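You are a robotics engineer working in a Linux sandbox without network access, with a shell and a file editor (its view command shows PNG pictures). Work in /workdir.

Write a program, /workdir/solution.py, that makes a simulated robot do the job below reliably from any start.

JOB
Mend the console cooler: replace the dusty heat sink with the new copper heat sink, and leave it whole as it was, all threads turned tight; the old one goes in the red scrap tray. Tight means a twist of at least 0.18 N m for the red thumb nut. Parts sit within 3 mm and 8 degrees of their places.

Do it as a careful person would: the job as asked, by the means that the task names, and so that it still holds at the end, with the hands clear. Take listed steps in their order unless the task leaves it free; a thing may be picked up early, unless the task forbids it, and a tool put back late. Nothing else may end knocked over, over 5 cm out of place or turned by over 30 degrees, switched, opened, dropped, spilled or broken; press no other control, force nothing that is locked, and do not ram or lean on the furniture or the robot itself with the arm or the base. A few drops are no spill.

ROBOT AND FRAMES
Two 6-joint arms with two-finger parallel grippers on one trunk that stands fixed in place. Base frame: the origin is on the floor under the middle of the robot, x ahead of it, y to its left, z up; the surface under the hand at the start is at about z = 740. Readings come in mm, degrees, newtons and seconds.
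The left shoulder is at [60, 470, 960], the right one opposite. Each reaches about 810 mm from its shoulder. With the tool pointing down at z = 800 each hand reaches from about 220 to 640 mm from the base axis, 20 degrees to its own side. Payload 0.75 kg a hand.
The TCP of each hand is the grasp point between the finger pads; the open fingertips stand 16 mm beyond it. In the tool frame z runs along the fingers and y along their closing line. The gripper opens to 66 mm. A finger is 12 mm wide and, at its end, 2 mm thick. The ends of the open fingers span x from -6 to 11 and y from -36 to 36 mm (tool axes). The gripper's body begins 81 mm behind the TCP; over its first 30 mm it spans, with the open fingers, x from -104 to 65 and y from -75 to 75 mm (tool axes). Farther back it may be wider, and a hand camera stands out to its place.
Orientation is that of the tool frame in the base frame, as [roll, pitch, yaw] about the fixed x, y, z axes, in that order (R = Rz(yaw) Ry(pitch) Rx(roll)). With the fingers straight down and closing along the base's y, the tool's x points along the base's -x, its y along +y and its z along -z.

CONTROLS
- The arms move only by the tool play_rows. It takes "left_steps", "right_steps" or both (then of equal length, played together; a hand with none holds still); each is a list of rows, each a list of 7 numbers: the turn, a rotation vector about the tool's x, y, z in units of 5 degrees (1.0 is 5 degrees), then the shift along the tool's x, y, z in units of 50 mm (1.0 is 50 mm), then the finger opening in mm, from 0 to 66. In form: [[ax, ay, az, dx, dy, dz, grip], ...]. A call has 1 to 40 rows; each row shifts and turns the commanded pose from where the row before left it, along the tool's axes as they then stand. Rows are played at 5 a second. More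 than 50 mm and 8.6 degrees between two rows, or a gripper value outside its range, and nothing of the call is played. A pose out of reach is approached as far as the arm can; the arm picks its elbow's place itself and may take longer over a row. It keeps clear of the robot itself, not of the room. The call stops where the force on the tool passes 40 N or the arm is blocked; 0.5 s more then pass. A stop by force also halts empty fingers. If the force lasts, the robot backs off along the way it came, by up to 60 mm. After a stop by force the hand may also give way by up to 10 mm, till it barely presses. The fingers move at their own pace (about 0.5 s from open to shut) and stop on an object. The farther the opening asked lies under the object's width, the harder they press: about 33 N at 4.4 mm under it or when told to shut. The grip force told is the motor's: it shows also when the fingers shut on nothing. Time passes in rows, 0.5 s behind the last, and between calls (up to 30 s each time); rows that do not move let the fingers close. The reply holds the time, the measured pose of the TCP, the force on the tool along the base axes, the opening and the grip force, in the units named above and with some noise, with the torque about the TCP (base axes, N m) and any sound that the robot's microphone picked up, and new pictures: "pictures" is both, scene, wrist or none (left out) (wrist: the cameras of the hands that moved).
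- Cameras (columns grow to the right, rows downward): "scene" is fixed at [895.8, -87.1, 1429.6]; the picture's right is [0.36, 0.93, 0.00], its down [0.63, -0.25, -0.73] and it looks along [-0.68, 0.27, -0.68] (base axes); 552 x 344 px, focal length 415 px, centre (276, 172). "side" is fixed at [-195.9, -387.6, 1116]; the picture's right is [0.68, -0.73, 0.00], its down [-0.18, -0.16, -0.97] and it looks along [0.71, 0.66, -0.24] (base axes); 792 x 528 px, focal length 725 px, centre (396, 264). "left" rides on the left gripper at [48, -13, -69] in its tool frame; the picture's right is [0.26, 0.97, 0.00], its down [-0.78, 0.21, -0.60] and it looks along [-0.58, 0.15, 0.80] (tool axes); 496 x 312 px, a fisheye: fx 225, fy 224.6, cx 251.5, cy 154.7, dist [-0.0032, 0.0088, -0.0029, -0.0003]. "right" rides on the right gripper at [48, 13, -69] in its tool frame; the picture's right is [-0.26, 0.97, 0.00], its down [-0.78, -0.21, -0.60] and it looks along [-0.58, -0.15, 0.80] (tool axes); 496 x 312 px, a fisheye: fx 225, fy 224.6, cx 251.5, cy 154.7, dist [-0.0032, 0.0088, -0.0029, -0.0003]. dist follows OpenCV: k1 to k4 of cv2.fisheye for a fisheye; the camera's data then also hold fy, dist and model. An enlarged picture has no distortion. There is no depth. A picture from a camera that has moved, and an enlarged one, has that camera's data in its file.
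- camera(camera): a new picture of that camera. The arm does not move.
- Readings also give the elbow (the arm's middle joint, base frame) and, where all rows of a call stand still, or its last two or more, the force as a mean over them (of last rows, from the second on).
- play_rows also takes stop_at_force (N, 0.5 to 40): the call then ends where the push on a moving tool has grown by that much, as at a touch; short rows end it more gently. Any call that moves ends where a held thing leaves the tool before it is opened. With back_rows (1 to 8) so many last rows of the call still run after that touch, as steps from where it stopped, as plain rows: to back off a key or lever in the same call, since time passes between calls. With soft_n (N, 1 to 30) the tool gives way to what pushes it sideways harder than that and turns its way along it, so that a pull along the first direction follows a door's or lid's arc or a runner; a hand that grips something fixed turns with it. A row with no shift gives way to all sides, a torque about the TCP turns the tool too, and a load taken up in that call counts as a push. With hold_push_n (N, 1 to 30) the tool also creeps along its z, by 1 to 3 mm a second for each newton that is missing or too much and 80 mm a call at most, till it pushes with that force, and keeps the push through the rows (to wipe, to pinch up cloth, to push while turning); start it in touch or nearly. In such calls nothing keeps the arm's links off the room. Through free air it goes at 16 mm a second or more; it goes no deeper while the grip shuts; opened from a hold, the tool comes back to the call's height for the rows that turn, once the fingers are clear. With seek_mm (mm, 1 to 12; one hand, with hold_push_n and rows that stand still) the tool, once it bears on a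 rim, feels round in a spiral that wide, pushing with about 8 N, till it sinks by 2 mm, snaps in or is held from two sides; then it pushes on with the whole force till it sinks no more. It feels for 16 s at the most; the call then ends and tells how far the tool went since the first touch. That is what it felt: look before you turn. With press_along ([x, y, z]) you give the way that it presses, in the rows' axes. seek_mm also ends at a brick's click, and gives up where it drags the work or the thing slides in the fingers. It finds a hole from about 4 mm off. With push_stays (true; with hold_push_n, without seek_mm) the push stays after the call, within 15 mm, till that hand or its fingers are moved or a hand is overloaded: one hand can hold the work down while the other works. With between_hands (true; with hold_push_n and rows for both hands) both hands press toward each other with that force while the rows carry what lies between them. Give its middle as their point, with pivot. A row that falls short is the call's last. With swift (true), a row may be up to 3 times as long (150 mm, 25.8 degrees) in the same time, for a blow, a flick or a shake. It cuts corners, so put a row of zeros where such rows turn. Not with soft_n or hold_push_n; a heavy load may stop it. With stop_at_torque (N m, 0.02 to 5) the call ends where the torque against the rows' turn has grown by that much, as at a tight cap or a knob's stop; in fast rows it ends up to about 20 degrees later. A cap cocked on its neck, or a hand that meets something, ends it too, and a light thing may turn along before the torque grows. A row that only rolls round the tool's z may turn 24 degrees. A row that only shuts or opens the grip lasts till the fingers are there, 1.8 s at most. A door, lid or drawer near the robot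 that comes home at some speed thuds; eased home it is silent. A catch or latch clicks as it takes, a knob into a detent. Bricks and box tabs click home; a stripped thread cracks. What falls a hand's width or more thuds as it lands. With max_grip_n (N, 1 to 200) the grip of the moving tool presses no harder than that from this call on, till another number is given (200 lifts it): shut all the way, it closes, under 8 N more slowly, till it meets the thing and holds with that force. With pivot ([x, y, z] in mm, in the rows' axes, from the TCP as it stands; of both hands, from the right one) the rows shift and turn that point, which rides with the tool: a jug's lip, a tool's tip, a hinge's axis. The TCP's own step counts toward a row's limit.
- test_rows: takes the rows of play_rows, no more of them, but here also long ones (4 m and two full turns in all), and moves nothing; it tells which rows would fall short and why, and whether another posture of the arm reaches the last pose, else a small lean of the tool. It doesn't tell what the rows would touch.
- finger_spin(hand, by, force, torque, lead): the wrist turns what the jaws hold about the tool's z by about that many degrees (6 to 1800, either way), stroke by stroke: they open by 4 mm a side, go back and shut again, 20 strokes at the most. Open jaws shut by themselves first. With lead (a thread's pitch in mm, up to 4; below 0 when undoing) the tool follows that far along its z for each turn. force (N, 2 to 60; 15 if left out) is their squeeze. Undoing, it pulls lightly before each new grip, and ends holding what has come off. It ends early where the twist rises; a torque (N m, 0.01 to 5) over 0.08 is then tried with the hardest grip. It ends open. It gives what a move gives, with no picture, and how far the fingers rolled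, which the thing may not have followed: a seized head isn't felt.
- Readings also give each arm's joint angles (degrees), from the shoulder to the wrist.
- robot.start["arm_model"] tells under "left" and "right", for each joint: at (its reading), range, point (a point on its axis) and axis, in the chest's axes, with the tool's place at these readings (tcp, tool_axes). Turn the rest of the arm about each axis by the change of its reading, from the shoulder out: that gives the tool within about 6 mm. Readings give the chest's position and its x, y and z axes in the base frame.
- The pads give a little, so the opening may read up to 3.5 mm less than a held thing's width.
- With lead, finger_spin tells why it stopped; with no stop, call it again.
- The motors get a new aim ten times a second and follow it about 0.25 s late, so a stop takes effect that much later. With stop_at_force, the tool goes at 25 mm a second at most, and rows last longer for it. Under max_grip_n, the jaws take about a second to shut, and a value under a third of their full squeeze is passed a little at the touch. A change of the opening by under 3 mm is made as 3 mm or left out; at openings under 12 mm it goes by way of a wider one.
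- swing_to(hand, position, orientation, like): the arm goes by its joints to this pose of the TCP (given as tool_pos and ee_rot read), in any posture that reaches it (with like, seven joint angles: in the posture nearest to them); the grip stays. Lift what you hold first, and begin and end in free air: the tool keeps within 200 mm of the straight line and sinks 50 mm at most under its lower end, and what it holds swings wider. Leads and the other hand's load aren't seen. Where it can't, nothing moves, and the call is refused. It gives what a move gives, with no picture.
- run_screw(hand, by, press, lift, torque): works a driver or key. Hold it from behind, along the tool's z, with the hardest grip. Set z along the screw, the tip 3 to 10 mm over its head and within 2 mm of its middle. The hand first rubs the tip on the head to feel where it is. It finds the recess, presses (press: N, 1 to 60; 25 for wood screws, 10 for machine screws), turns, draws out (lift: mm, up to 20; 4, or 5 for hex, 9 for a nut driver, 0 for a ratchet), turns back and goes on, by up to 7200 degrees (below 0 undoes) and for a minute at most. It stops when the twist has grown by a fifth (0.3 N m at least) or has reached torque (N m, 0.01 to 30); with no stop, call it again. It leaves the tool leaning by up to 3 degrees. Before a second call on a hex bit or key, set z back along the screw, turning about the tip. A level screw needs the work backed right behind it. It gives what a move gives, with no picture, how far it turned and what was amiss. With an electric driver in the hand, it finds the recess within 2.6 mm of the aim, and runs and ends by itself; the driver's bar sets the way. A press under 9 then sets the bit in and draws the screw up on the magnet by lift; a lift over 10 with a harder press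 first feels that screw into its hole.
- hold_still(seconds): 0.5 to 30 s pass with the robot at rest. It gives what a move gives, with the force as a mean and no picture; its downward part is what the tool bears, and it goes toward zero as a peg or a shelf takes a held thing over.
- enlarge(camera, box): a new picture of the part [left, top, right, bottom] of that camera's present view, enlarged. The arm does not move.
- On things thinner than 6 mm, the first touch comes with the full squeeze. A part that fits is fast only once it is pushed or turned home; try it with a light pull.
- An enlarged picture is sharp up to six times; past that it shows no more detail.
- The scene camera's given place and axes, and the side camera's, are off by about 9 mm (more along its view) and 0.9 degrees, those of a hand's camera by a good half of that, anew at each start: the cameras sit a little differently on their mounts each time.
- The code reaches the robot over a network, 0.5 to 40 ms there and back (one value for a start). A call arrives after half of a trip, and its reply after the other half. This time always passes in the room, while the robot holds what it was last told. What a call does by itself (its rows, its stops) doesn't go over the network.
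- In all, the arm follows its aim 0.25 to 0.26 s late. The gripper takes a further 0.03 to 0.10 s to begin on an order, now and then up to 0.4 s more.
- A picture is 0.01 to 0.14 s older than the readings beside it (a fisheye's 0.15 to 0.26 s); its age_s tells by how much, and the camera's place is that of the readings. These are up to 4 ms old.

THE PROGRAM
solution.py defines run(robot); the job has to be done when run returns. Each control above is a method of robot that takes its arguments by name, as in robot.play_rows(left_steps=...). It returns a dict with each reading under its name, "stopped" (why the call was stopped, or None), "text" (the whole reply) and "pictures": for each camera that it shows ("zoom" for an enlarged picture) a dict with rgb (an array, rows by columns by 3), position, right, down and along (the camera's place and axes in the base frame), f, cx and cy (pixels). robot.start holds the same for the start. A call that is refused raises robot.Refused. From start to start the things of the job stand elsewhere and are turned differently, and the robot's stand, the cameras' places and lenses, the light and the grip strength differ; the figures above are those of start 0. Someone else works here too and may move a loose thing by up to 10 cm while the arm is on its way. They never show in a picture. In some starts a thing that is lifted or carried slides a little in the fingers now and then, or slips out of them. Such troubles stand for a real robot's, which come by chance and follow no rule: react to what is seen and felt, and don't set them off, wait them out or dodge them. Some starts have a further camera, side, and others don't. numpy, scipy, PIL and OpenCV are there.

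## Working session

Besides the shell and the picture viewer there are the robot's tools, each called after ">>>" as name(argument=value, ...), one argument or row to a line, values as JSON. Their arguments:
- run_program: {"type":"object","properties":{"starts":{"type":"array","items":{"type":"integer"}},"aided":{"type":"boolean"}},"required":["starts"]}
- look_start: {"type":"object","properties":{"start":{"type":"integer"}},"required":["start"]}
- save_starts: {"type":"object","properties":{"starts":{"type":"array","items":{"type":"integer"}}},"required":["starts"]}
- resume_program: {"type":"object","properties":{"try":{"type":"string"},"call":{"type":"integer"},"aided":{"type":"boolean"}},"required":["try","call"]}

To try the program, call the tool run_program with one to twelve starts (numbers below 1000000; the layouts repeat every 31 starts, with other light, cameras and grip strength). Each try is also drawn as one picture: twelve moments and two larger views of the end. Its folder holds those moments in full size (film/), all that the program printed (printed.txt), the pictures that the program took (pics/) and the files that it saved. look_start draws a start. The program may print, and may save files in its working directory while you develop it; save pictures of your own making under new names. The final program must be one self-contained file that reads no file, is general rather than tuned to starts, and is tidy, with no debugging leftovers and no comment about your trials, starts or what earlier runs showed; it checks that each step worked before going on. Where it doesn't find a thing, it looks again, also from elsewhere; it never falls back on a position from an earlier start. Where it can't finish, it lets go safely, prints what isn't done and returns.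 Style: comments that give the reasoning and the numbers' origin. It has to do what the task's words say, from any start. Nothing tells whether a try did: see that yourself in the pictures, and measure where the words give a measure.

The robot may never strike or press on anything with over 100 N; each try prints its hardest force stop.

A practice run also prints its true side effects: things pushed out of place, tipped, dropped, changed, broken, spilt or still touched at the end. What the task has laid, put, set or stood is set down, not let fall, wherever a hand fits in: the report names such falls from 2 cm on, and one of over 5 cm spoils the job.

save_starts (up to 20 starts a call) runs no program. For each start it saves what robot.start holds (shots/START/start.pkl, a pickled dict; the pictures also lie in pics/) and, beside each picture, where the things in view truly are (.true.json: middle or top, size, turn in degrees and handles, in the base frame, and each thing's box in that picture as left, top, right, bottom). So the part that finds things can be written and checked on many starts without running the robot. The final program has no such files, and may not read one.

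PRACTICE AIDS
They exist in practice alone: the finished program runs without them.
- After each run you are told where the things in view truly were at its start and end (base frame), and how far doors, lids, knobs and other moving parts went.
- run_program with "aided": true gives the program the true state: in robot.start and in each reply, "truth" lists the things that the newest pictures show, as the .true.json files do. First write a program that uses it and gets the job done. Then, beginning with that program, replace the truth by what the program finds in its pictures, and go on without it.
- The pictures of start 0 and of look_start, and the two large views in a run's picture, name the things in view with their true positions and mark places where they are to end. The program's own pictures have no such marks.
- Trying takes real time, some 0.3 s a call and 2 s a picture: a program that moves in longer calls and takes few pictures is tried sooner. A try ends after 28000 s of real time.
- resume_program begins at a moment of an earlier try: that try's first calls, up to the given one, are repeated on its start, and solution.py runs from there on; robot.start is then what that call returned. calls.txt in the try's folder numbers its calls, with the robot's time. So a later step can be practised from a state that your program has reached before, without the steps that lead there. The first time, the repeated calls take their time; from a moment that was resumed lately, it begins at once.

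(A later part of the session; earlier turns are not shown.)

```bash
cd /workdir/dev; cat p0_head.py p1_pose.py p5_kin.py p6_arm.py p8_plan.py
```

```text
import itertools

import numpy as np
import cv2
from numpy.linalg import inv
from scipy import ndimage
from scipy.optimize import least_squares
from scipy.spatial import ConvexHull
from scipy.spatial.transform import Rotation


# ---------------------------------------------------------------------------
# Poses: 4 x 4 matrices, millimetres and degrees
# ---------------------------------------------------------------------------

def pose(xyz=(0, 0, 0), turn=(0, 0, 0)):
    """Pose from a position and a rotation vector."""
    T = np.eye(4)
    T[:3, :3] = Rotation.from_rotvec(np.array(turn, float), degrees=True).as_matrix()
    T[:3, 3] = xyz
    return T


def shift(x=0.0, y=0.0, z=0.0):
    return pose((x, y, z))


def rot_x(angle):
    return pose(turn=(angle, 0, 0))


def rot_y(angle):
    return pose(turn=(0, angle, 0))


def rot_z(angle):
    return pose(turn=(0, 0, angle))


def apply(T, points):
    return np.asarray(points, float) @ T[:3, :3].T + T[:3, 3]


def turn_of(T):
    return Rotation.from_matrix(T[:3, :3]).as_rotvec(degrees=True)


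def six(T):
    """Position and rotation vector in one row; pose(*np.split(row, 2)) undoes it."""
    return np.concatenate([T[:3, 3], turn_of(T)])


def yaw_of(T):
    return np.degrees(np.arctan2(T[1, 0] - T[0, 1], T[0, 0] + T[1, 1]))


def tilt_of(T):
    return np.degrees(np.arccos(np.clip(T[2, 2], -1, 1)))


def wrap(angle, period=360.0):
    return (angle + period / 2) % period - period / 2


def norm(v):
    return float(np.linalg.norm(v))



# ---------------------------------------------------------------------------
# The arms' geometry (lengths and ranges as robot.start["arm_model"] gives them)
# ---------------------------------------------------------------------------

SHOULDER = {'left': np.array([60.0, 470.0, 960.0]), 'right': np.array([60.0, -470.0, 960.0])}
UPPER_ARM, ELBOW_OFFSET, FOREARM, HAND = 300.0, 59.55, 300.0, 199.7


def forward(side, q):
    """Tool pose for azimuth, shoulder, elbow, forearm roll, wrist pitch and tool roll."""
    T = shift(*SHOULDER[side]) @ rot_z(q[0]) @ rot_y(q[1]) @ shift(ELBOW_OFFSET, 0, UPPER_ARM)
    T = T @ rot_y(q[2] - 90) @ shift(FOREARM) @ rot_x(q[3]) @ rot_y(q[4]) @ rot_x(q[5])
    return T @ shift(HAND) @ rot_y(90)


def wrist_of(side, T):
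    return T[..., :3, 3] - HAND * T[..., :3, 2] - SHOULDER[side]


def joints(side, T):
    """The joint angles, elbow up, that give the tool pose T."""
    wrist = wrist_of(side, T)
    upper, span = np.hypot(ELBOW_OFFSET, UPPER_ARM), norm(wrist)

    def angle(a, b, opposite):
        return np.degrees(np.arccos(np.clip((a * a + b * b - opposite ** 2) / (2 * a * b), -1, 1)))

    crank = np.degrees(np.arctan2(ELBOW_OFFSET, UPPER_ARM))
    azimuth = np.degrees(np.arctan2(wrist[1], wrist[0]))
    shoulder = np.degrees(np.arccos(wrist[2] / span)) - angle(span, upper, FOREARM) - crank
    elbow = 180 - angle(upper, FOREARM, span) + crank
    rest = inv(rot_z(azimuth) @ rot_y(shoulder + elbow - 90)) @ T @ rot_y(-90)
    return np.array([azimuth, shoulder, elbow,
                     *Rotation.from_matrix(rest[:3, :3]).as_euler('XYX', degrees=True)])


def jacobian(side, q):
    """Shift (mm) and turn (degrees) of the TCP, in base axes, per degree of each joint."""
    here, columns = forward(side, q), []
    for step in 0.01 * np.eye(6):
        there = forward(side, q + step)
        columns.append(np.r_[there[:3, 3] - here[:3, 3], turn_of(there @ inv(here))] / 0.01)
    return np.array(columns).T


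def between(A, B, share):
    """The pose that share of the way from A to B."""
    T = A @ pose(turn=share * turn_of(inv(A) @ B))
    T[:3, 3] = A[:3, 3] + share * (B[:3, 3] - A[:3, 3])
    return T


# ---------------------------------------------------------------------------
# One arm: moving it exactly in spite of friction and of wrong joint zeros
# ---------------------------------------------------------------------------

# Friction lets each joint trail its aim. Reading minus aim, in degrees, while the joint turns
# up (first row) and down (second row), as measured; each arm refines its own copy as it goes.
LAG = np.array([[-0.15, 0.3, 0.0, -0.15, -0.25, -0.25],
                [0.15, 1.8, 0.6, 0.15, 0.25, 0.25]])
OPEN = 66.0
# The joints' ranges. Wrist pitch is kept over 12 degrees: near 0 the two rolls line up and race.
LOWEST = np.array([-170, -100, 5, -150, 12, -169])
HIGHEST = np.array([170, 69.5, 170, 150, 123, 169])
STRAIGHTEST = 33.0          # the elbow's angle at full reach; the robot stops it at 31


def reach_of(elbow_zero):
    return norm(wrist_of('left', forward('left', (0, 0, STRAIGHTEST + elbow_zero, 0, 0, 0))))


class Trouble(Exception):
    """A step that did not work."""


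class Lost(Trouble):
    """A thing is not where it should be."""

    def __init__(self, thing):
        super().__init__(f'the {thing.name} is not where it was')
        self.thing = thing


class Arm:
    def __init__(self, robot, side):
        self.robot, self.side = robot, side
        self.zeros = np.zeros(6)            # true joint angles minus read ones
        self.reach = reach_of(0.0)          # how far the wrist gets from the shoulder
        self.lag = LAG.copy()
        self.grip = OPEN
        self.calibrated = False
        self.take(robot.start)
        self.aim = self.slack()             # the commanded pose, from which the next row starts
        self.lens = View(robot.start['pictures'][side])
        self.mount = inv(self.read) @ self.lens.told

    def take(self, reply):
        self.reply = reply
        self.read = shift(*reply[self.side + '_tool_pos'])
        self.read[:3, :3] = Rotation.from_euler(
            'xyz', reply[self.side + '_ee_rot'], degrees=True).as_matrix()
        self.read_q = joints(self.side, self.read)
        self.opening = reply[self.side + '_opening']
        if reply.get('stopped'):            # the robot then takes its reading as the aim
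            self.aim = self.read.copy()

    @property
    def tool(self):
        return forward(self.side, self.read_q + self.zeros)

    @property
    def camera(self):
        return self.tool @ self.mount

    @property
    def push(self):
        """The upward force on the tool. Friction alone gives about 3 N while it sinks."""
        return self.reply[self.side + '_force'][2]

    @property
    def twist(self):
        """The torque against a rising roll, friction included.

        The last joint gives way by a degree for 0.14 N m. That and the torque reading are each
        off by about 0.04 N m, so their mean is taken.
        """
        return (0.14 * (joints(self.side, self.aim)[5] - self.read_q[5])
                - self.read[:3, 2] @ self.reply[self.side + '_wrist_torque']) / 2

    def near(self, poses, spare=0.0):
        """Whether a pose, or each of many, is near enough to leave spare mm of reach."""
        return np.linalg.norm(wrist_of(self.side, poses), axis=-1) < self.reach - spare

    def reaches(self, T, spare=0.0):
        """Whether the pose can be taken, with spare mm of reach and degrees of roll left."""
        if not self.near(T, spare):
            return False
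        q = joints(self.side, T) - self.zeros
        return (q > LOWEST).all() and (q < HIGHEST).all() and abs(q[5]) < HIGHEST[5] - spare

    def rolled(self, T, roll):
        """The pose turned about its z, so that the last joint reads roll."""
        return T @ rot_z(roll + self.zeros[5] - joints(self.side, T)[5])

    def within_reach(self, T):
        """The pose, drawn level towards the shoulder if it lies too far out."""
        x, y, z = wrist_of(self.side, T)
        excess = max(0.0, 1 - np.sqrt(self.reach ** 2 - z * z) / np.hypot(x, y))
        return shift(-excess * x, -excess * y) @ T

    def play(self, aims, **options):
        """Plays rows through the aims: poses, or numbers that set the grip. True if all ran."""
        rows = []
        for aim in aims:
            if np.isscalar(aim):
                self.grip = float(aim)
                rows.append([0.0] * 6 + [self.grip])
                continue
            start, whole = self.aim, six(inv(self.aim) @ aim)
            pure_roll = norm(whole[:5]) < 1e-6
            count = int(max(norm(whole[:3]) / 49, norm(whole[3:]) / (23.9 if pure_roll else 8.5))) + 1
            for k in range(count):
                stage = between(start, aim, (k + 1) / count)
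                step, self.aim = six(inv(self.aim) @ stage), stage
                rows.append([*(step[3:] / 5).tolist(), *(step[:3] / 50).tolist(), self.grip])
        for k in range(0, len(rows), 40):
            self.take(self.robot.play_rows(**{self.side + '_steps': rows[k:k + 40]}, **options))
            if self.reply['stopped']:
                return False
        return True

    def move(self, *poses, step=30.0, free=True, **options):
        """Moves the true tool along straight lines through the poses, step mm a row.

        Each joint's aim leads by its lag, so that the tool itself keeps to the line. A move
        through free air tells what the lags are.
        """
        here, q = self.tool, self.read_q
        lag = q - joints(self.side, self.aim)
        aims, run = [], np.zeros(6)
        for T in map(self.within_reach, poses):
            # The tool's roll goes by its joint, which cannot pass its stop.
            q0, q1 = joints(self.side, here), joints(self.side, T)
            count = int(max(norm(T[:3, 3] - here[:3, 3]) / step,
                            np.abs(q1 - q0).max() / min(7.0, step))) + 1
            for share in np.arange(1, count + 1) / count:
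                stage = between(here @ rot_z(-q0[5]), T @ rot_z(-q1[5]), share)
                wanted = joints(self.side, self.within_reach(stage))
                wanted[5] = q0[5] + share * (q1[5] - q0[5])
                change = wanted - self.zeros - q
                q = q + change
                run = np.where(run * change > 0, run + change, change)
                lag = np.where(np.abs(run) < 0.03, lag, np.where(run > 0, *self.lag))
                aims.append(forward(self.side, q - lag))
            here = T
        done = self.play(aims, **options)
        miss = np.where(np.abs(run) < 0.03, 0, self.read_q - q)
        if done and np.abs(miss).max() > 3:     # more than any lag: the robot has cut the aim short
            self.settle()
            return False
        if done and free:       # sag shifts both lags of a joint, friction only the one in use
            self.lag += miss * np.where([run > 0, run < 0], 0.5, 0.3)
            self.lag = np.clip(self.lag, LAG - 1, LAG + 1)
        return done

    def rolls(self, start, end, step=23.8):
        """Aims that turn the last joint alone from one reading to the other."""
        base = self.aim @ rot_z(-joints(self.side, self.aim)[5])
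        return [base @ rot_z(angle)
                for angle in np.linspace(start, end, int(abs(end - start) / step) + 2)[1:]]

    def slack(self):
        """The aim that leaves each joint in the middle of its friction, pressing on nothing."""
        return forward(self.side, self.read_q - self.lag.mean(0))

    def settle(self):
        """Sets the commanded pose anew, without moving. No reading tells that pose, and rows only
        add to it, so the noted one drifts; but a swing states it outright."""
        T = self.slack()
        try:
            reply = self.robot.swing_to(
                hand=self.side, position=T[:3, 3].tolist(), like=self.reply[self.side + '_joint angles'],
                orientation=Rotation.from_matrix(T[:3, :3]).as_euler('xyz', degrees=True).tolist())
        except self.robot.Refused:
            return
        self.aim = T
        self.take(reply)

    def picture(self, box=None):
        """A picture of the hand's camera, enlarged to the box. Its pose is the calibrated one."""
        # A picture is up to 0.26 s older than the readings, so the arm has to be at rest.
        self.take(self.robot.hold_still(seconds=0.5))
        if box is None:
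            view = View(self.robot.camera(camera=self.side)['pictures'][self.side])
        else:
            view = View(self.robot.enlarge(camera=self.side, box=list(box))['pictures']['zoom'])
        view.pose = self.camera
        return view


# ---------------------------------------------------------------------------
# Planning: which arm, which grasp, and where a part is laid down
# ---------------------------------------------------------------------------

def grasp_of(thing, turn, lean):
    """The tool's pose in the thing's frame. It leans about the closing line, so the pads lie flat.

    A nut is held on the tool's axis, so that rolling spins it true; all else in the middle of
    the pads.
    """
    tips = thing.tips + 5 * abs(np.sin(np.radians(lean)))
    return (rot_z(turn) @ shift(z=tips) @ rot_y(180 + lean)
            @ shift(-0.5 if thing.period == 1 else -2.8, 0, -16))


def opening_for(thing):
    return min(thing.size[1] + 14, OPEN)


class Planner(Workplace):
    def clearance(self, arm, T, thing):
        """The room round the open hand at that pose, the thing it is after left aside. The
        fingertips are meant to come near the ground, so that counts only from 2 mm down."""
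        hand = hand_shape(opening_for(thing), arm.mount[:3, 3])
        corners = apply(T, hand.corners)

        def gap(shape, place):
            points = np.vstack([shape.edges_from((1000, 0, 0))[0][::2], shape.corners])
            return min(hand.distance(apply(inv(T) @ place, points)),
                       shape.distance(apply(inv(place), corners)))

        ground = min(corners[:, 2].min() - TABLE, gap(self.board.shape, self.board.T))
        return min(ground if ground < 2 else np.inf, *(gap(*fixture) for fixture in self.fixtures),
                   *(gap(other.shape, other.T) for other in self.things[1:] if other is not thing))

    def can_hold(self, arm, thing, place, grasp, room=2.0, spare=4.0):
        """Whether the arm can hold the thing at that place, and lift it clear of it."""
        T = place @ grasp
        lift = 15 + (thing.entry if self.in_console(place) else 0)
        return (arm.reaches(T, spare) and arm.reaches(raised(T, lift), spare)
                and self.clearance(arm, T, thing) >= room)

    def grasps(self, thing, places, room, most):
        """(arm, grasp) that suit one of the places and lean by most degrees or less: upright ones
        and the working arm first, and among equals the one with the least roll."""
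        choices = []
        for arm, lean in itertools.product(self.arms, range(-most, most + 1, 3)):
            cost = abs(lean) + (0 if arm is self.arm else 6 if arm.calibrated else 14)
            for turn in range(0, 360, 30 if thing in self.nuts else 180):
                grasp = grasp_of(thing, turn, lean)
                near = [place for place in places if arm.near(place @ grasp)]
                if near:
                    roll = abs(joints(arm.side, near[0] @ grasp)[5])
                    choices.append((cost + roll / 180, arm, grasp, near))
        for _, arm, grasp, near in sorted(choices, key=lambda choice: choice[0]):
            if any(self.can_hold(arm, thing, place, grasp, room) for place in near):
                yield arm, grasp

    def held_grasps(self):
        """The grasp on the held part. Then the same with the part up to 12 degrees aslant, which
        may suit the arm better: it is set down on an edge, 12 mm high at most, and settles."""
        for tilt in (0, 4, -4, 8, -8, 12, -12):
            high = self.held.size[0] * abs(np.sin(np.radians(tilt)))
            if high < 12:
                yield self.arm, shift(z=high / 2) @ rot_y(tilt) @ inv(self.in_hand)

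    def seats(self, thing):
        """Its poses in the console. The new sink may go either way round, a nut any way."""
        turns = range(0, 360, 30) if thing in self.nuts else (0, 180) if thing is self.copper else (0,)
        return [self.console.T @ thing.seat @ rot_z(turn) for turn in turns]

    def tray_places(self):
        """Poses on the tray's floor: in the middle, or drawn 14 mm towards a side or corner."""
        return [self.tray.T @ pose((x, y, 4), (0, 0, turn)) for x, y, step in
                [(0, 0, 15)] + [(x, y, 90) for x in (-14, 14) for y in (-14, 14)]
                for turn in range(0, 360, step)]

    def free_spots(self, thing):
        """Poses on bare ground with room for the thing and the fingers, the handiest first."""
        free, to_board = self.bare.astype(np.uint8), inv(self.board.T)
        for other in self.things[1:]:
            for place in (other.T, other.spot):
                if other is not thing and place is not None:
                    size = other.size[:2] + (6, 6 if other in (self.console, self.tray) else 24)
                    corners = apply(to_board @ place, [(*c, 0) for c in rect(0, 0, *size)])[:, :2]
                    cv2.fillConvexPoly(free, np.int32((corners - (self.xs[0], self.ys[0])) / 2), 0)
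        near = (self.console.T if thing.spot is None else thing.spot)[:2, 3]
        spots = []
        for turn in range(0, 180, 15):
            fits = []
            for margin in ((8, 24), (28, 44)):      # just enough, and with room to spare
                cells = apply(rot_z(turn), [(*c, 0) for c in rect(0, 0, *(thing.size[:2] + margin) / 2)])
                kernel = cv2.fillConvexPoly(np.zeros((91, 91), np.uint8), np.int32(cells[:, :2] + 45.5), 1)
                fits.append(cv2.erode(free, kernel, borderType=cv2.BORDER_CONSTANT, borderValue=0))
            for row, column in 4 * np.argwhere(fits[0][::4, ::4]):
                point = apply(self.board.T, (self.xs[column], self.ys[row], 0))
                cost = norm(point[:2] - near) + (0 if fits[1][row, column] else 200)
                spots.append((cost, turn, *point[:2], self.level_at(point)))
        turns = {turn: rot_z(yaw_of(self.board.T) + turn) for turn in range(0, 360, 15)}
        poses = np.zeros((len(spots), 2, 4, 4))
        for pair, (_, turn, *point) in zip(poses, sorted(spots)):
            pair[:] = turns[turn], turns[turn + 180]
            pair[:, :3, 3] = point
        return poses.reshape(-1, 4, 4)

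    def parking(self, arm, thing, grasp, spots, room=2.0, spare=25.0):
        """The spots where the arm can lay the thing down, with enough room and reach to spare
        that it can be taken again though it lies a little off."""
        return (spot for spot in spots[arm.near(spots @ grasp, spare)]
                if self.can_hold(arm, thing, spot, grasp, room + 5, spare))

    def plan(self, thing, goals):
        """(arm, grasp, place, whether that is a goal) for the next move of the thing.

        With no goals, the place is a free spot. If no one grasp suits both where the thing lies
        and a goal, it is a free spot from which another grasp does. Two moves with a hand that
        leans little come before one with a hand that leans much.
        """
        spots = self.free_spots(thing)
        for most, room in ((24, 2.0), (33, 2.0), (42, -2.0)):
            holds = []
            for arm, grasp in self.held_grasps() if self.held else self.grasps(thing, [thing.T], room, most):
                holds.append((arm, grasp))
                if goals is None:
                    places = self.parking(arm, thing, grasp, spots, room, 25 if room > 0 else 5)
                else:
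                    places = sorted(goals, key=lambda goal: abs(joints(arm.side, goal @ grasp)[5])
                                    + 5 * norm(goal[:3, 3] - goals[0][:3, 3]))
                for place in places:
                    if self.can_hold(arm, thing, place, grasp, room):
                        return arm, grasp, place, True
            onward = list(itertools.islice(self.grasps(thing, goals or [], room + 2, most), 4))
            for (arm, grasp), (other, regrasp) in itertools.product(holds, onward):
                relays = spots[other.near(spots @ regrasp, 12)]
                for spot in self.parking(arm, thing, grasp, relays, room, 8):
                    if self.can_hold(other, thing, spot, regrasp, room + 5, 12):
                        return arm, grasp, spot, False
        raise Trouble(f'there is no place for the {thing.name}') if self.held else Lost(thing)
```

```bash
cd /workdir/dev; cat p7_eyes.py
```

```text
# ---------------------------------------------------------------------------
# The workplace: where everything is, and how that is found out
# ---------------------------------------------------------------------------

HIGH = 1055.0               # the TCP's height for looking round: a held part passes the leaflet's top
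FOUND = 0.5                 # share of a thing's edges that a fit has to find


def upright(point, yaw=0.0):
    """Tool pose with the fingers straight down."""
    return shift(*point) @ rot_z(yaw) @ rot_y(180)


def raised(T, by):
    return shift(z=by) @ T


def leaned(T, point, towards, angle):
    """T turned about the point, so that what is above the point leans towards a place."""
    axis = np.cross((0, 0, 1), np.asarray(towards) - point)
    return shift(*point) @ pose(turn=angle * axis / norm(axis)) @ shift(*-np.asarray(point)) @ T


class Workplace:
    def __init__(self, robot):
        self.robot = robot
        self.arms = [Arm(robot, 'left'), Arm(robot, 'right')]
        self.arm = None         # the one at work; the other waits at its own side
        self.things = make_things()
        (self.board, self.console, self.tray, self.dusty, self.copper,
         self.collar, self.fan, self.bar, *self.nuts) = self.things
        for part in (self.dusty, self.collar, self.fan, self.bar, *self.nuts):
            part.seated = True
        self.held = None        # the thing in the fingers
        self.in_hand = None     # and its pose in the tool's frame
        self.fixtures = [(stand_shape(), np.eye(4))]
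        self.leaflet = None     # its pose
        # Bare ground, in cells of 2 mm in the board's frame: from the board's near edge (the
        # table ends there) to behind the leaflet's foot, and 140 mm beyond either end.
        self.xs, self.ys = np.arange(-450.0, 451, 2), np.arange(-120.0, 341, 2)
        self.bare, self.seen = np.zeros((2, len(self.ys), len(self.xs)), bool)

    # --- getting about ---

    def go(self, *poses, **options):
        """Moves the working arm through free air."""
        if not self.arm.move(*poses, **options):
            raise Trouble(f'the {self.arm.side} arm was stopped: {self.arm.reply["stopped"]}')

    def go_home(self, arm):
        self.arm = arm
        home = upright((300, np.sign(SHOULDER[arm.side][1]) * 380, HIGH))
        self.travel(arm.rolled(home, 0), HIGH)

    def use(self, arm):
        """Makes this the working arm, and calibrates it as soon as the console is known."""
        if arm is not self.arm:
            self.go_home(self.arm)
            self.arm = arm
        if not arm.calibrated and self.console.T is not None:
            self.calibrate()

    def travel(self, T, level):
        """Up to the level, across, and down to the pose; round the leaflet's corner if need be."""
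        self.arm.settle()
        way = [raised(end, max(level - end[2, 3], 0)) for end in (self.arm.tool, T)]
        if self.leaflet is not None and level < HIGH - 1:
            behind = [max(apply(inv(self.leaflet), end[:3, 3])[1] + 30, 0) for end in way]
            way[1:1] = [shift(*-depth * self.leaflet[:3, 1]) @ end
                        for depth, end in zip(behind, way) if depth]
        self.go(*way, T)

    def view_pose(self, arm, point, height, yaw=None, roll=0.0, lean=0):
        """A pose, leaning no more than it must, that shows the point clear of the fingers.

        The view is free between the tool's own direction and 29 degrees from it. The point is
        put at 14 degrees; the camera sits 48 mm beside the TCP and 69 mm behind it.
        """
        for angle in range(lean, 46, 3):
            far = (height - point[2]) / np.cos(np.radians(angle))
            T = leaned(upright(point + (0, 0, far), yaw or 0.0), point, SHOULDER[arm.side], angle)
            for T in [arm.rolled(T, roll)] if yaw is None else [T, T @ rot_z(180)]:
                T = T @ shift(0.25 * (far + 69) - 48)
                if arm.reaches(T, 5):
                    return T
        return None

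    # --- seeing things ---

    def place(self, thing, T):
        """Notes a thing's pose. What sits in the console goes with it."""
        if thing is self.console:
            for part in self.things:
                if part.seated:
                    part.T = T @ (part.seat if part.T is None else inv(thing.T) @ part.T)
        thing.T = T

    def in_front(self):
        """The fingers and what they hold, as fit_shape takes what may hide a thing."""
        hand = inv(self.arm.mount)
        return ([(fingers_shape(self.arm.opening), hand, 1.5)]
                + ([(self.held.shape, hand @ self.in_hand, 1.5)] if self.held else []))

    def screens(self, view, thing):
        """All that may hide the thing: hand, stand, and whatever reaches higher than its foot."""
        foot = -np.inf if thing.T is None else thing.T[2, 3] + 2
        return self.in_front() + [(self.fixtures[0][0], inv(view.pose), 0.0)] + [
            (other.shape, inv(view.pose) @ other.T, 0.0) for other in self.things[1:]
            if other not in (thing, self.held) and other.T is not None
            and other.T[2, 3] + other.size[2] > foot]

    def close_up(self, points, margin):
        """A picture enlarged on the points, with margin mm round them."""
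        lens = self.arm.lens
        points = apply(inv(self.arm.camera), points)
        pixels, size = lens.project(points), np.array(lens.rgb.shape[1::-1])
        scale = lens.f / np.linalg.norm(points, axis=1).mean()
        # A field of less than 125 mm would show ridges and bevels that the shapes lack.
        side = min(max(np.ptp(pixels, axis=0).max() + 2 * margin * scale, 125 * scale), size[1])
        corner = np.clip((pixels.min(0) + pixels.max(0) - side) / 2, 0, size - side)
        return self.arm.picture([int(c) for c in (*corner, *(corner + side))])

    def fit(self, view, thing, guesses, sigma):
        """The best fit of the thing from any of the guesses, in the base frame."""
        others = self.screens(view, thing)

        def attempt(guesses, sigma):
            fit = max((fit_shape(view, thing.shape, T, T @ shift(z=thing.size[2]), sigma, others)
                       for T in inv(view.pose) @ np.array(guesses)), key=lambda fit: fit.share)
            return Fit(view.pose @ fit.T, fit.share, fit.count)

        best = attempt(guesses, sigma)
        for _ in range(3 if max(sigma[:3]) > 4 else 0):     # a wide search is narrowed down
            last, best = best, attempt([best.T @ move for move in (np.eye(4), *thing.alike)],
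                                       np.minimum(sigma, 2.5))
            if best.share < last.share + 0.03:
                break
        return best

    def see_console(self, view):
        """Takes the console's pose from the picture: it is loose, and slides easily.

        True fits find 70 to 90 % of its edges, those that lock on beside it up to 65 %. So a
        poor fit may confirm its place, but not change it.
        """
        fits = []
        for spread in (3.0, 10.0):
            fits.append(self.fit(view, self.console, [self.console.T],
                                 (spread, spread, 1.5, 0.4, 0.4, spread / 2)))
            if fits[-1].share > 0.75:
                break
        fit = max(fits, key=lambda fit: fit.share)
        if fit.share < (FOUND if norm(six(inv(self.console.T) @ fit.T)) < 2.5 else 0.67):
            raise Lost(self.console)
        self.place(self.console, fit.T)

    def see(self, thing, spread):
        """Takes a close look at a thing that should lie within spread mm of where it is noted."""
        view = self.close_up(apply(thing.T, thing.corners()), 2 * spread + 5)
        height, tilt = (spread / 2, spread) if thing.askew else (1, 2)
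        fit = self.fit(view, thing, [thing.T], thing.sigma(spread, height, tilt))
        if fit.share < thing.least:
            raise Lost(thing)
        # A fit's tilt is uncertain by a degree or two; so little means that it lies flat.
        flat = shift(*fit.T[:3, 3]) @ rot_z(yaw_of(fit.T))
        top = shift(z=thing.size[2])
        self.place(thing, fit.T if tilt_of(fit.T) > 4 else shift(*(fit.T @ top - flat @ top)[:3, 3]) @ flat)

    def see_held(self, view):
        """Notes where the part sits in the fingers, and tells whether it shows. It can slide and
        swing about their closing line; the collar can also swivel between them by 11 degrees."""
        thing, hand = self.held, inv(self.arm.mount)
        fins = [shift(k * FIN_PITCH) for k in (-1, 1) if thing in (self.dusty, self.copper)]
        for spread, turns in ((2.0, (0,)), (6.0, (0, -9, 9))):
            pitch = spread * (0.3 if thing in self.nuts else 2)     # a nut's tilt hardly shows
            fit = max((fit_shape(view, thing.shape, hand @ self.in_hand @ move, hand @ shift(3, 0, 12),
                                 (spread, 0.5, spread, 0.5, pitch, spread / 2), self.in_front()[:1])
                       for move in (*map(rot_z, turns), *fins)), key=lambda fit: fit.share)
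            if fit.share > thing.least:
                self.in_hand = inv(hand) @ fit.T
                return True
        return False

    def look_at_console(self):
        view = self.close_up(apply(self.console.T, self.console.corners()), 0)
        self.see_console(view)
        return view

    # --- finding things ---

    def level_at(self, point):
        """The height of the ground there."""
        if self.board.T is None:
            return BOARD
        on_board = np.abs(apply(inv(self.board.T), point)[:2]) < self.board.size[:2] / 2
        return BOARD if on_board.all() else TABLE

    def in_console(self, place):
        return (np.abs(apply(inv(self.console.T), place[:3, 3])[:2]) < (108, 88)).all()

    def candidates(self, view, thing, middle, radius, error, screens=()):
        """(score, pose) of what looks like the thing, best first. A part that has fallen may also
        lie on the console's circuit board, or on what is built up there.

        What is known to be something else is blotted out, error mm wider: things of the same
        colour or shape, and the leaflet with its drawings. Till that is found, only the board counts.
        """
        if thing is self.board:     # the console stands about on its middle
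            middle, radius = self.console.T[:3, 3], 120
        cell = 3.0 if thing.size[0] > 200 else 2.0 if radius > 250 else 1.5
        span = np.arange(-radius - thing.size[0] / 2, radius + thing.size[0] / 2, cell)
        known = self.fixtures[1:] + [
            (other.shape, other.T) for other in self.things
            if other not in (thing, self.held) and other.T is not None
            and (other.colour == thing.colour or (other.size == thing.size).all())]
        screens = [*screens, *((shape, inv(view.pose) @ T, error) for shape, T in known)]

        def at(level):
            return TopView(view, shift(*middle[:2], level + thing.size[2]), span, span,
                           screens).matches(thing, radius)

        found = at(TABLE if thing is self.board else BOARD)
        if self.board.T is not None and self.leaflet is None:
            found = [match for match in found if self.level_at(match[1][:3, 3]) == BOARD]
        if thing.askew:
            found = [match for match in found if not self.in_console(match[1])]
            for height in {19.0, thing.seat[2, 3]}:
                found += [match for match in at(BOARD + height) if self.in_console(match[1])]
        return sorted(found, key=lambda match: -match[0])[:6]

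    def spot(self, view, thing, middle, least=0.03):
        """Whether the thing shows in the working hand's wide picture. If so, it is noted."""
        for score, guess in self.candidates(view, thing, middle, 240, 4, self.in_front()):
            if score < least:
                break
            if abs(guess[2, 3] - BOARD) < 1:
                guess[2, 3] = self.level_at(guess[:3, 3])
            close = view if thing is self.board else self.close_up(apply(guess, thing.corners()), 25)
            guesses, sigma = [guess], (6, 6, 3, 1, 1, 4)
            if thing is self.console:       # under glare its outline may match any way round
                guesses = [guess @ rot_z(90 * k) for k in range(4)]
                sigma = (8, 8, 2, 0.5, 0.5, 4) if self.arm.calibrated else (10, 10, 10, 3, 3, 4)
            elif thing in (self.dusty, self.copper):
                guesses, sigma = [guess @ rot_z(30 * k) for k in range(6)], (6, 6, 3, 6, 6, 10)
            elif thing.askew:
                guesses, sigma = [guess, raised(guess, 8)], thing.sigma(6, 5, 8)
            fit = self.fit(close, thing, guesses, sigma)
            # From above, over half of a thing's edges show, and all of a nut's; a fit that hides them
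            # is wrong. Only of the board may most lie behind the stand and the fingers.
            shown = 0.15 if thing is self.board else 0.7 if thing in self.nuts else 0.35
            if (fit.share > thing.least and fit.count > shown * len(thing.shape.points)
                    and tilt_of(fit.T) < 30):
                if thing.T is not None:     # of its like-looking poses, the one nearest the last
                    turned = yaw_of(inv(fit.T) @ thing.T)
                    fit.T = fit.T @ rot_z(turned - wrap(turned, thing.period))
                self.place(thing, fit.T)
                return True
        return False

    def places_to_look(self, thing):
        """Where it was, then where the fixed cameras see its like, then all over."""
        if thing.T is not None:
            yield thing.T[:3, 3]
        self.go_home(self.arm)
        for name in ('scene', 'side'):
            if name in self.robot.start['pictures']:
                view = View(self.robot.camera(camera=name)['pictures'][name])
                view.pose = view.told
                yield from (T[:3, 3] for _, T in self.candidates(view, thing, (400, 0), 500, 20)[:2])
        yield from ((x, y, BOARD) for x in (330, 500) for y in (0, -250, 250, -450, 450))

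    def look_down_on(self, point, height=HIGH):
        """Brings a hand's camera over the point, and tells whether one could go there."""
        point = np.array((*point[:2], BOARD))
        if not self.held and (not self.arm.calibrated or self.view_pose(self.arm, point, height) is None):
            self.use(min(self.arms, key=lambda arm: norm(SHOULDER[arm.side] - point)))
        T = self.view_pose(self.arm, point, height)
        if T is not None:
            self.travel(T, height)
        return T is not None

    def find(self, thing):
        for point in self.places_to_look(thing):
            if self.look_down_on(point) and self.spot(self.arm.picture(), thing, point):
                return
        raise Trouble(f'the {thing.name} is nowhere to be seen')

    # --- calibration ---

    def calibrate(self):
        """Finds where the camera sits on the hand, and the errors of the joints' zeros.

        The fingers give the first. The second follows from views of the console from all
        round, for it lies level and still. The second arm is fitted to the first one's console.
        """
        arm, console = self.arm, self.console
        known = any(other.calibrated for other in self.arms)
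        start, mount, sights = shift(*console.T[:2, 3], BOARD) @ rot_z(yaw_of(console.T)), None, []

        def misfits(x):
            C, lens = start @ pose(x[12:15], (0, 0, x[15])), mount @ pose(x[6:9], x[9:12])
            # A degree counts as 3 mm, which it is at the distance of the views.
            gaps = [six(inv(forward(arm.side, q + x[:6])) @ C @ inv(lens @ T)) * (1, 1, 1, 3, 3, 3)
                    for q, T in sights]
            trust = (0.7, 0.7, 0.7, 0.5) if known else (50, 50, 0.7, 20)
            return np.concatenate([*gaps, x / np.r_[[5] * 6, [1] * 3, [0.5] * 3, trust]])

        for x, height, roll, lean in ((0, 230, 0, 0), (-30, 215, 100, 0), (40, 175, -60, 9),
                                      (0, 190, -150, 0), (0, 165, 20, 0)):
            T = self.view_pose(arm, apply(console.T, (x, 0, 30)), BOARD + height, None, roll, lean)
            if T is None:
                continue
            self.travel(T, BOARD + 165)
            if mount is None:
                mount = arm.mount = self.see_fingers()
            view = self.close_up(apply(console.T, console.corners()), 10)
            # Errors of the joints turn the whole view about the hand.
            seen, hand = inv(view.pose) @ console.T, inv(arm.mount)
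            for spread in (12 if len(sights) < 2 else 5, 2.5):
                self.place(console, view.pose @ seen)
                fit = fit_shape(view, console.shape, seen, hand, [spread] * 3 + [spread / 4] * 3,
                                self.screens(view, console))
                seen = fit.T
            if fit.share > FOUND:
                sights.append((arm.read_q, seen))
            x = least_squares(misfits, np.zeros(16)).x
            arm.zeros, arm.reach, arm.mount = x[:6], reach_of(x[2]), mount @ pose(x[6:9], x[9:12])
            self.place(console, start @ pose(x[12:15], (0, 0, x[15])))
        if len(sights) < 3 or np.abs(misfits(x)).max() > 4:
            raise Lost(console)
        arm.calibrated = True

    def see_fingers(self):
        """The camera's pose on the hand. Its turn is told well, its place only to some mm."""
        arm = self.arm
        view, fingers = arm.picture((130, 50, 370, 290)), fingers_shape(min(arm.opening, OPEN))
        fit = Fit(inv(arm.mount))
        for spread in (7, 4, 2):    # at a wrong distance one finger alone fits, so several are tried
            fit = max((fit_shape(view, fingers, shift(z=z) @ fit.T, np.eye(4), [spread] * 3 + [0.5] * 3)
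                       for z in (-spread, 0, spread)), key=lambda fit: fit.share)
        return inv(fit.T) if fit.share > FOUND else arm.mount

    # --- the first look round ---

    def survey(self):
        for arm in self.arms:
            self.go_home(arm)
        self.find(self.console)
        self.use(self.arm)
        self.travel(self.view_pose(self.arm, self.console.T[:3, 3], HIGH, yaw_of(self.console.T) + 90),
                    HIGH)
        if not self.spot(self.arm.picture(), self.board, self.console.T[:3, 3]):
            self.find(self.board)
        if self.board.T[0, 1] < 0:          # its y is to point away from the robot
            self.board.T = self.board.T @ rot_z(180)
        self.board.T = shift(*self.board.T[:2, 3], TABLE) @ rot_z(yaw_of(self.board.T))
        for x, y in ((-300, -10), (-60, 180), (260, 170), (220, 0)):
            point = apply(self.board.T, (x, y, 12))
            T = self.view_pose(self.arm, point, HIGH, yaw_of(self.board.T) + 90)
            if T is not None:
                self.travel(T, HIGH)
                view = self.arm.picture()
                bare, seen = self.ground_in(view)
                self.bare, self.seen = self.bare | bare, self.seen | seen
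                for thing in (self.tray, self.copper):
                    if thing.T is None:
                        self.spot(view, thing, point, least=0.12)
        self.bare = ndimage.binary_closing(np.pad(self.bare, 2, 'edge'))[2:-2, 2:-2]    # grain
        self.find_leaflet()
        for thing in (self.tray, self.copper):
            if thing.T is None:
                self.find(thing)

    def ground_in(self, view):
        """The cells that show bare board or mat (no edges, and their colour), and all that show."""
        top = TopView(view, self.board.T @ shift(z=6), self.xs, self.ys, self.in_front())
        x, y = np.meshgrid(self.xs, self.ys)
        plain = ndimage.binary_erosion(top.seen & (np.abs(top.edges) < 0.35), border_value=1)
        on_board, bare = (np.abs(x) < 310) & (np.abs(y) < 120), np.zeros_like(plain)
        for zone, colour in ((on_board, self.board.colour), (~on_board, (-0.2, 0.2, 4.5))):
            alike = plain & zone & (top.likeness(colour) > 0.25)
            if alike.any():
                usual = np.median(top.colour[alike], axis=0)
                bare |= plain & zone & (top.likeness(usual, (0.08, 0.08, 0.6)) > 0.25)
        return bare, top.seen

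    def strike_off(self, thing, place):
        """Notes that the ground under that pose is not bare after all."""
        x, y = np.meshgrid(self.xs, self.ys)
        cells = apply(inv(place) @ self.board.T, np.stack([x, y, 0 * x], -1))[..., :2]
        self.bare &= (np.abs(cells) > thing.size[:2] / 2 + (10, 20)).any(-1)

    def find_leaflet(self):
        """Its foot is the line behind the board with bare mat before it and none behind it."""
        covered = np.where(self.bare, -1, self.seen * 1) * (self.ys > 130)[:, None]
        across, back = np.mgrid[-220:221:20, -22.5:60:15].reshape(2, -1)
        x, y, yaw = np.mgrid[-200:201:10, 130:300:4, -24:25:2].reshape(3, -1, 1)
        spots = x + 1j * y + (across + 1j * back) * np.exp(1j * np.radians(yaw))
        cells = [(spots.imag - self.ys[0]) / 2, (spots.real - self.xs[0]) / 2]
        best = (ndimage.map_coordinates(covered, cells, order=0) @ np.sign(back)).argmax()
        self.leaflet = self.board.T @ pose((x[best, 0], y[best, 0], 0), (0, 0, yaw[best, 0]))
        self.fixtures[1:] = [(leaflet_shape(), self.leaflet)]
```

```bash
cd /workdir/dev; cat x_dbg.py x_inj.py e9.py; cat /workdir/runs/043_start13/printed.txt | cut -c1-200
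```

```text
# ---- development only: logging round the real classes ----
import pickle, time, traceback
np.set_printoptions(precision=2, suppress=True, linewidth=170)
LOG=[]; TRUTH={}; PICS=[]; FITS=[]; NOW=[0]
class Spy:
    def __init__(s,robot): s.r=robot; s.start=robot.start; s.Refused=robot.Refused; s.n=0; s.keep(robot.start)
    def keep(s,out):
        NOW[0]=out.get('time',NOW[0])
        if out.get('truth'): TRUTH['now']=out['truth']
    def __getattr__(s,n):
        f=getattr(s.r,n)
        def g(**k):
            w0=time.time(); out=f(**k); s.keep(out); s.n+=1
            LOG.append(dict(wall=time.time()-w0,call=n,args=k,out={a:b for a,b in out.items() if a!='pictures'}))
            if out.get('pictures'): PICS.append((len(LOG),list(out['pictures'].values())[0]))
            extra=[l for l in out.get('text','').split('\n') if l and not l.startswith(('left_','right_','chest','time','left joints allow','right joints allow')) and n not in('enlarge','camera')]
            extra=[e for e in extra if 'joints allow' not in e and not e.startswith(('stops so far','stopped in'))]
            if extra or out.get('stopped'): say('   TEXT',out.get('stopped'),extra)
            return out
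        return g
TXT=[]
def say(*a): TXT.append(' '.join(map(str,('%4d %5.0f'%(len(LOG),NOW[0]),)+a)))
_fs=fit_shape
def fit_shape(view,shape,guess,frame,sigma,others=()):
    f=_fs(view,shape,guess,frame,sigma,others); f.dbg=(view,shape,f.T.copy(),others); RECENT.append(f); del RECENT[:-30]; return f
RECENT=[]
def note_fit(name,f,W):
    view,shape,T,others=f.dbg
    px=view.project(seen_edges(view,shape,T,others)[0]) if f.count else np.zeros((0,2))
    k=[i for i,(n,p) in enumerate(PICS) if p['rgb'] is view.raw][-1]
    FITS.append(dict(pic=k,name=name,share=f.share,px=px.astype(np.float32),T=T,pose=getattr(view,'pose',None),mount=W.arm.mount,opening=W.arm.opening)); return k
_vi=View.__init__
def _init(s,p): _vi(s,p); s.raw=p['rgb']
View.__init__=_init
_fit=Workplace.fit
def fit_(W,view,thing,guesses,sigma):
    f=_fit(W,view,thing,guesses,sigma); f.dbg=(view,thing.shape,inv(view.pose)@f.T,RECENT[-1].dbg[3]); k=note_fit(thing.name,f,W)
    say('  fit p%d'%k,thing.name,'%.2f'%f.share,f.count,'moved',six(inv(guesses[0])@f.T).round(1)); return f
Workplace.fit=fit_
_cand=Workplace.candidates
def cand_(W,view,thing,*a):
    c=_cand(W,view,thing,*a); say('  cand p%d'%(len(PICS)-1),thing.name,[('%.2f'%s,int(T[0,3]),int(T[1,3])) for s,T in c]); return c
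Workplace.candidates=cand_
_cal=Workplace.calibrate
def cal_(W):
    try: _cal(W)
    finally: say('calibrated',W.arm.side,W.arm.zeros,W.arm.mount[:3,3],'console',W.console.T[:3,3],'%.1f'%yaw_of(W.console.T))
Workplace.calibrate=cal_
_sh=Workplace.see_held
def sh_(W,view):
    before=W.in_hand
    RECENT.clear()
    try: return _sh(W,view)
    finally:
        f=max(RECENT,key=lambda f:f.share); k=note_fit('held',f,W)
        say('  held p%d'%k,W.held.name,'%.2f'%f.share,f.count,'moved',six(inv(before)@W.in_hand).round(1))
Workplace.see_held=sh_
_low=Job.lower
def low_(W,T,hs,*b):
    n=len(LOG); o=_low(W,T,hs,*b); a=W.arm; rows=[]
    for l,h in zip(LOG[n:],hs):
        r=l['out']; R=shift(*r[a.side+'_tool_pos']); R[:3,:3]=Rotation.from_euler('xyz',r[a.side+'_ee_rot'],degrees=True).as_matrix()
        d=forward(a.side,joints(a.side,R)+a.zeros)[:3,3]-T[:3,3]; rows.append('%g:%.1f(%.1f,%.1f)%.0f'%(h,d[2],d[0],d[1],r[a.side+'_force'][2]))
    say('  lower',None if o is None else '%.1f'%o,' '.join(rows)); return o
Job.lower=low_
_plan=Planner.plan
def plan_(W,t,g):
    o=_plan(W,t,g); say('  plan',t.name,o[0].side,'lean %.0f'%(180-tilt_of(o[1])),o[2][:3,3].round(),'%.0f'%yaw_of(o[2]),o[3]); return o
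Planner.plan=plan_
_sn=Job.see_nut
def sn_(W,n,*a):
    r=_sn(W,n,*a); say('  rise %.1f -> %.1f'%(r,W.rise_of(n))); return r
Job.see_nut=sn_
def dump(W):
    open('log.txt','w').write('\n'.join(TXT)+'\n')
    for n,p in PICS: p['rgb']=cv2.imencode('.jpg',np.asarray(p['rgb']),[1,97,cv2.IMWRITE_JPEG_SAMPLING_FACTOR,cv2.IMWRITE_JPEG_SAMPLING_FACTOR_444])[1]
    pickle.dump(dict(log=LOG,pics=PICS,fits=FITS,bare=W.bare,things={t.name:t.T for t in W.things}),open('log.pkl','wb'))
_pl=Arm.play
def pl_(a,aims,**k):
    r=_pl(a,aims,**k)
    if 'max_grip_n' in k: say('  grip %.1f'%a.opening,a.reply[a.side+'_gripper_force'],a.reply[a.side+'_force'],a.tool[:3,3].round(1))
    elif a.grip==0 and len(aims)>8 and abs(a.read_q[5])>160 or 'stop_at_torque' in k: say('  rolled to %.0f'%a.read_q[5],a.opening,a.reply[a.side+'_wrist_torque'],a.reply[a.side+'_force'],a.tool[:3,3].round(1))
    return r
Arm.play=pl_
_go=Job.go
def go_(W,*p,**k):
    try: _go(W,*p,**k)
    finally:
        if k.get('free') is False: say('  lift miss',(W.arm.tool-p[-1])[:3,3].round(1),W.arm.reply[W.arm.side+'_force'],W.arm.opening)
Job.go=go_

_rec=Job.recover
def rec_(W,t):
    say('RECOVER',t,'|',truth_line()); return _rec(W,t)
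Job.recover=rec_
def truth_line():
    t=TRUTH.get('now') or []; t=t['things'] if isinstance(t,dict) else t
    return '; '.join('%s %d %d %d y%d t%d'%(x['name'].split()[-1] if 'sink' not in x['name'] else x['name'][:6],*x['centre'],x['yaw'],x['tilt']) for x in t if 'centre' in x and 'leaflet' not in x['name'] and 'board' not in x['name'])
TW=[]
_tw=Arm.twist.fget
def tw_(a):
    r=_tw(a); TW.append('%.0f:%.2f'%(a.read_q[5],r)); return r
Arm.twist=property(tw_)
_tu=Job.twist_up
def tu_(W,n,*a):
    try: return _tu(W,n,*a)
    finally: say('  twist',n.name,*TW); TW.clear()
Job.twist_up=tu_

# ---- development only: troubles put in on purpose ----
DROPPED=set(); _take=Job.take; _go2=Job.go
def take_(W,t,g):
    W.inj=(t.name,W.in_console(t.T)); W.z0=None
    try: _take(W,t,g)
    finally: W.inj=None
Job.take=take_
def go2_(W,*p,**k):
    if getattr(W,'inj',None) and W.held and k.get('free') is False and k.get('step')==4 and W.inj not in DROPPED:
        DROPPED.add(W.inj); a=W.arm; _go2(W,raised(p[0],-2),**k); say('INJECT drop',W.inj)
        a.play([min(a.opening+4,66)]); a.play([0,0]); W.check_held()
    return _go2(W,*p,**k)
Job.go=go2_
MOVED=set()
def nudge(W,t,key,d,turn):
    if key not in MOVED:
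        MOVED.add(key); say('INJECT move',t.name,key); W.place(t,shift(*d)@t.T@rot_z(turn))
_carry=Job.carry
def carry_(W,place,h):
    _carry(W,place,h)
Job.carry=carry_
_mo=Job.move_once
def mo_(W,t,g):
    if t is W.fan and g is None: nudge(W,W.console,'a',(-40,-30),15)
    if t is W.dusty: nudge(W,W.tray,'b',(-50,-40),20)
    return _mo(W,t,g)
Job.move_once=mo_
_seat=Job.seat
def seat_(W,t,place):
    if t is W.bar and 'c' not in MOVED:
        rel=inv(W.console.T)@place; nudge(W,W.console,'c',(-30,-35),-12); place=W.console.T@rel
    return _seat(W,t,place)
Job.seat=seat_
RESUME=None
#RESUME#
def state(W): return dict(things=[(t.T,t.seated,t.spot) for t in W.things],arms=[(a.zeros,a.mount,a.lag,a.aim,a.grip,a.calibrated) for a in W.arms],arm=W.arms.index(W.arm),bare=W.bare,leaflet=W.leaflet)
def restore(W,s):
    for t,v in zip(W.things,s['things']): t.T,t.seated,t.spot=v
    for a,v in zip(W.arms,s['arms']): a.zeros,a.mount,a.lag,a.aim,a.grip,a.calibrated=v; a.reach=reach_of(a.zeros[2])
    W.arm=W.arms[s['arm']]; W.bare=s['bare']; W.leaflet=s['leaflet']; W.fixtures.append((leaflet_shape(),W.leaflet))
def run(robot):
    import zlib,base64
    robot=Spy(robot); t0=time.process_time(); first=None; n0=0
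    if RESUME:
        first,n0,s,pics=pickle.loads(zlib.decompress(base64.b64decode(RESUME)))
        robot.start=dict(robot.start,pictures={k:dict(p,rgb=np.zeros(p['rgb'],np.uint8)) for k,p in pics.items()})
    S={'pics':{k:dict(p,rgb=np.asarray(p['rgb']).shape) for k,p in robot.start['pictures'].items()}}
    W=Job(robot)
    if RESUME: restore(W,s)
    try:
        for name,*step in W.steps():
            if first and name!=first: continue
            first=None
            if W.arm: S[name]=(n0+len(LOG),pickle.loads(pickle.dumps(state(W))))
            say('STEP',name); W.persist(*step)
        W.clear_away(); print('done')
    except Exception: print(name); print(traceback.format_exc()[-300:]); say(traceback.format_exc())
    finally: dump(W); pickle.dump(S,open('states.pkl','wb')); print('cpu',time.process_time()-t0)
Trying again: the first thumb nut is not where it was
Trying again: the second thumb nut is not where it was
Trying again: the fingers slid off the second thumb nut
Trying again: the fingers slid off the second thumb nut
Trying again: the fingers slid off the second thumb nut
Trying again: the clamp bar is not where it was
Trying again: the console is not where it was
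Trying again: the fan is not where it was
Trying again: the air collar is not where it was
Trying again: the dusty heat sink is not where it was
Trying again: the scrap tray is not where it was
Trying again: the copper heat sink is not where it was
Trying again: the copper heat sink is not where it was
Trying again: the air collar is not where it was
Trying again: the fan is not where it was
Trying again: the clamp bar is not where it was
Trying again: the console is not where it was
Trying again: the first thumb nut is not where it was
Trying again: the first thumb nut is not where it was
Trying again: the first thumb nut is still on its thread
Trying again: the hand does not get to its place
Trying again: the console is not where it was
Trying again: the left arm was stopped: None
Trying again: the left arm was stopped: stopped in row 6 (left hand): the force on the tool passed its limit at 40 N (the readings are from after the stop); the commanded pose is now the measured one
Trying again: the left arm was stopped: None
Trying again: the console is not where it was
screw on the first thumb nut
 line 1799, in twist_up
    self.centre(self.spin_pose(arm, nut, -END_ROLL)[0], 0.9)
    ~~~~~~~~~~~^^^^^^^^^^^^^^^^^^^^^^^^^^^^^^^^^^^^^^^^^^^^^
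  File "solution.py", line 1457, in centre
    raise Trouble('the hand does not get to its place')
<run_path>.Trouble: the hand does not get to its place

cpu 207.338315216
```

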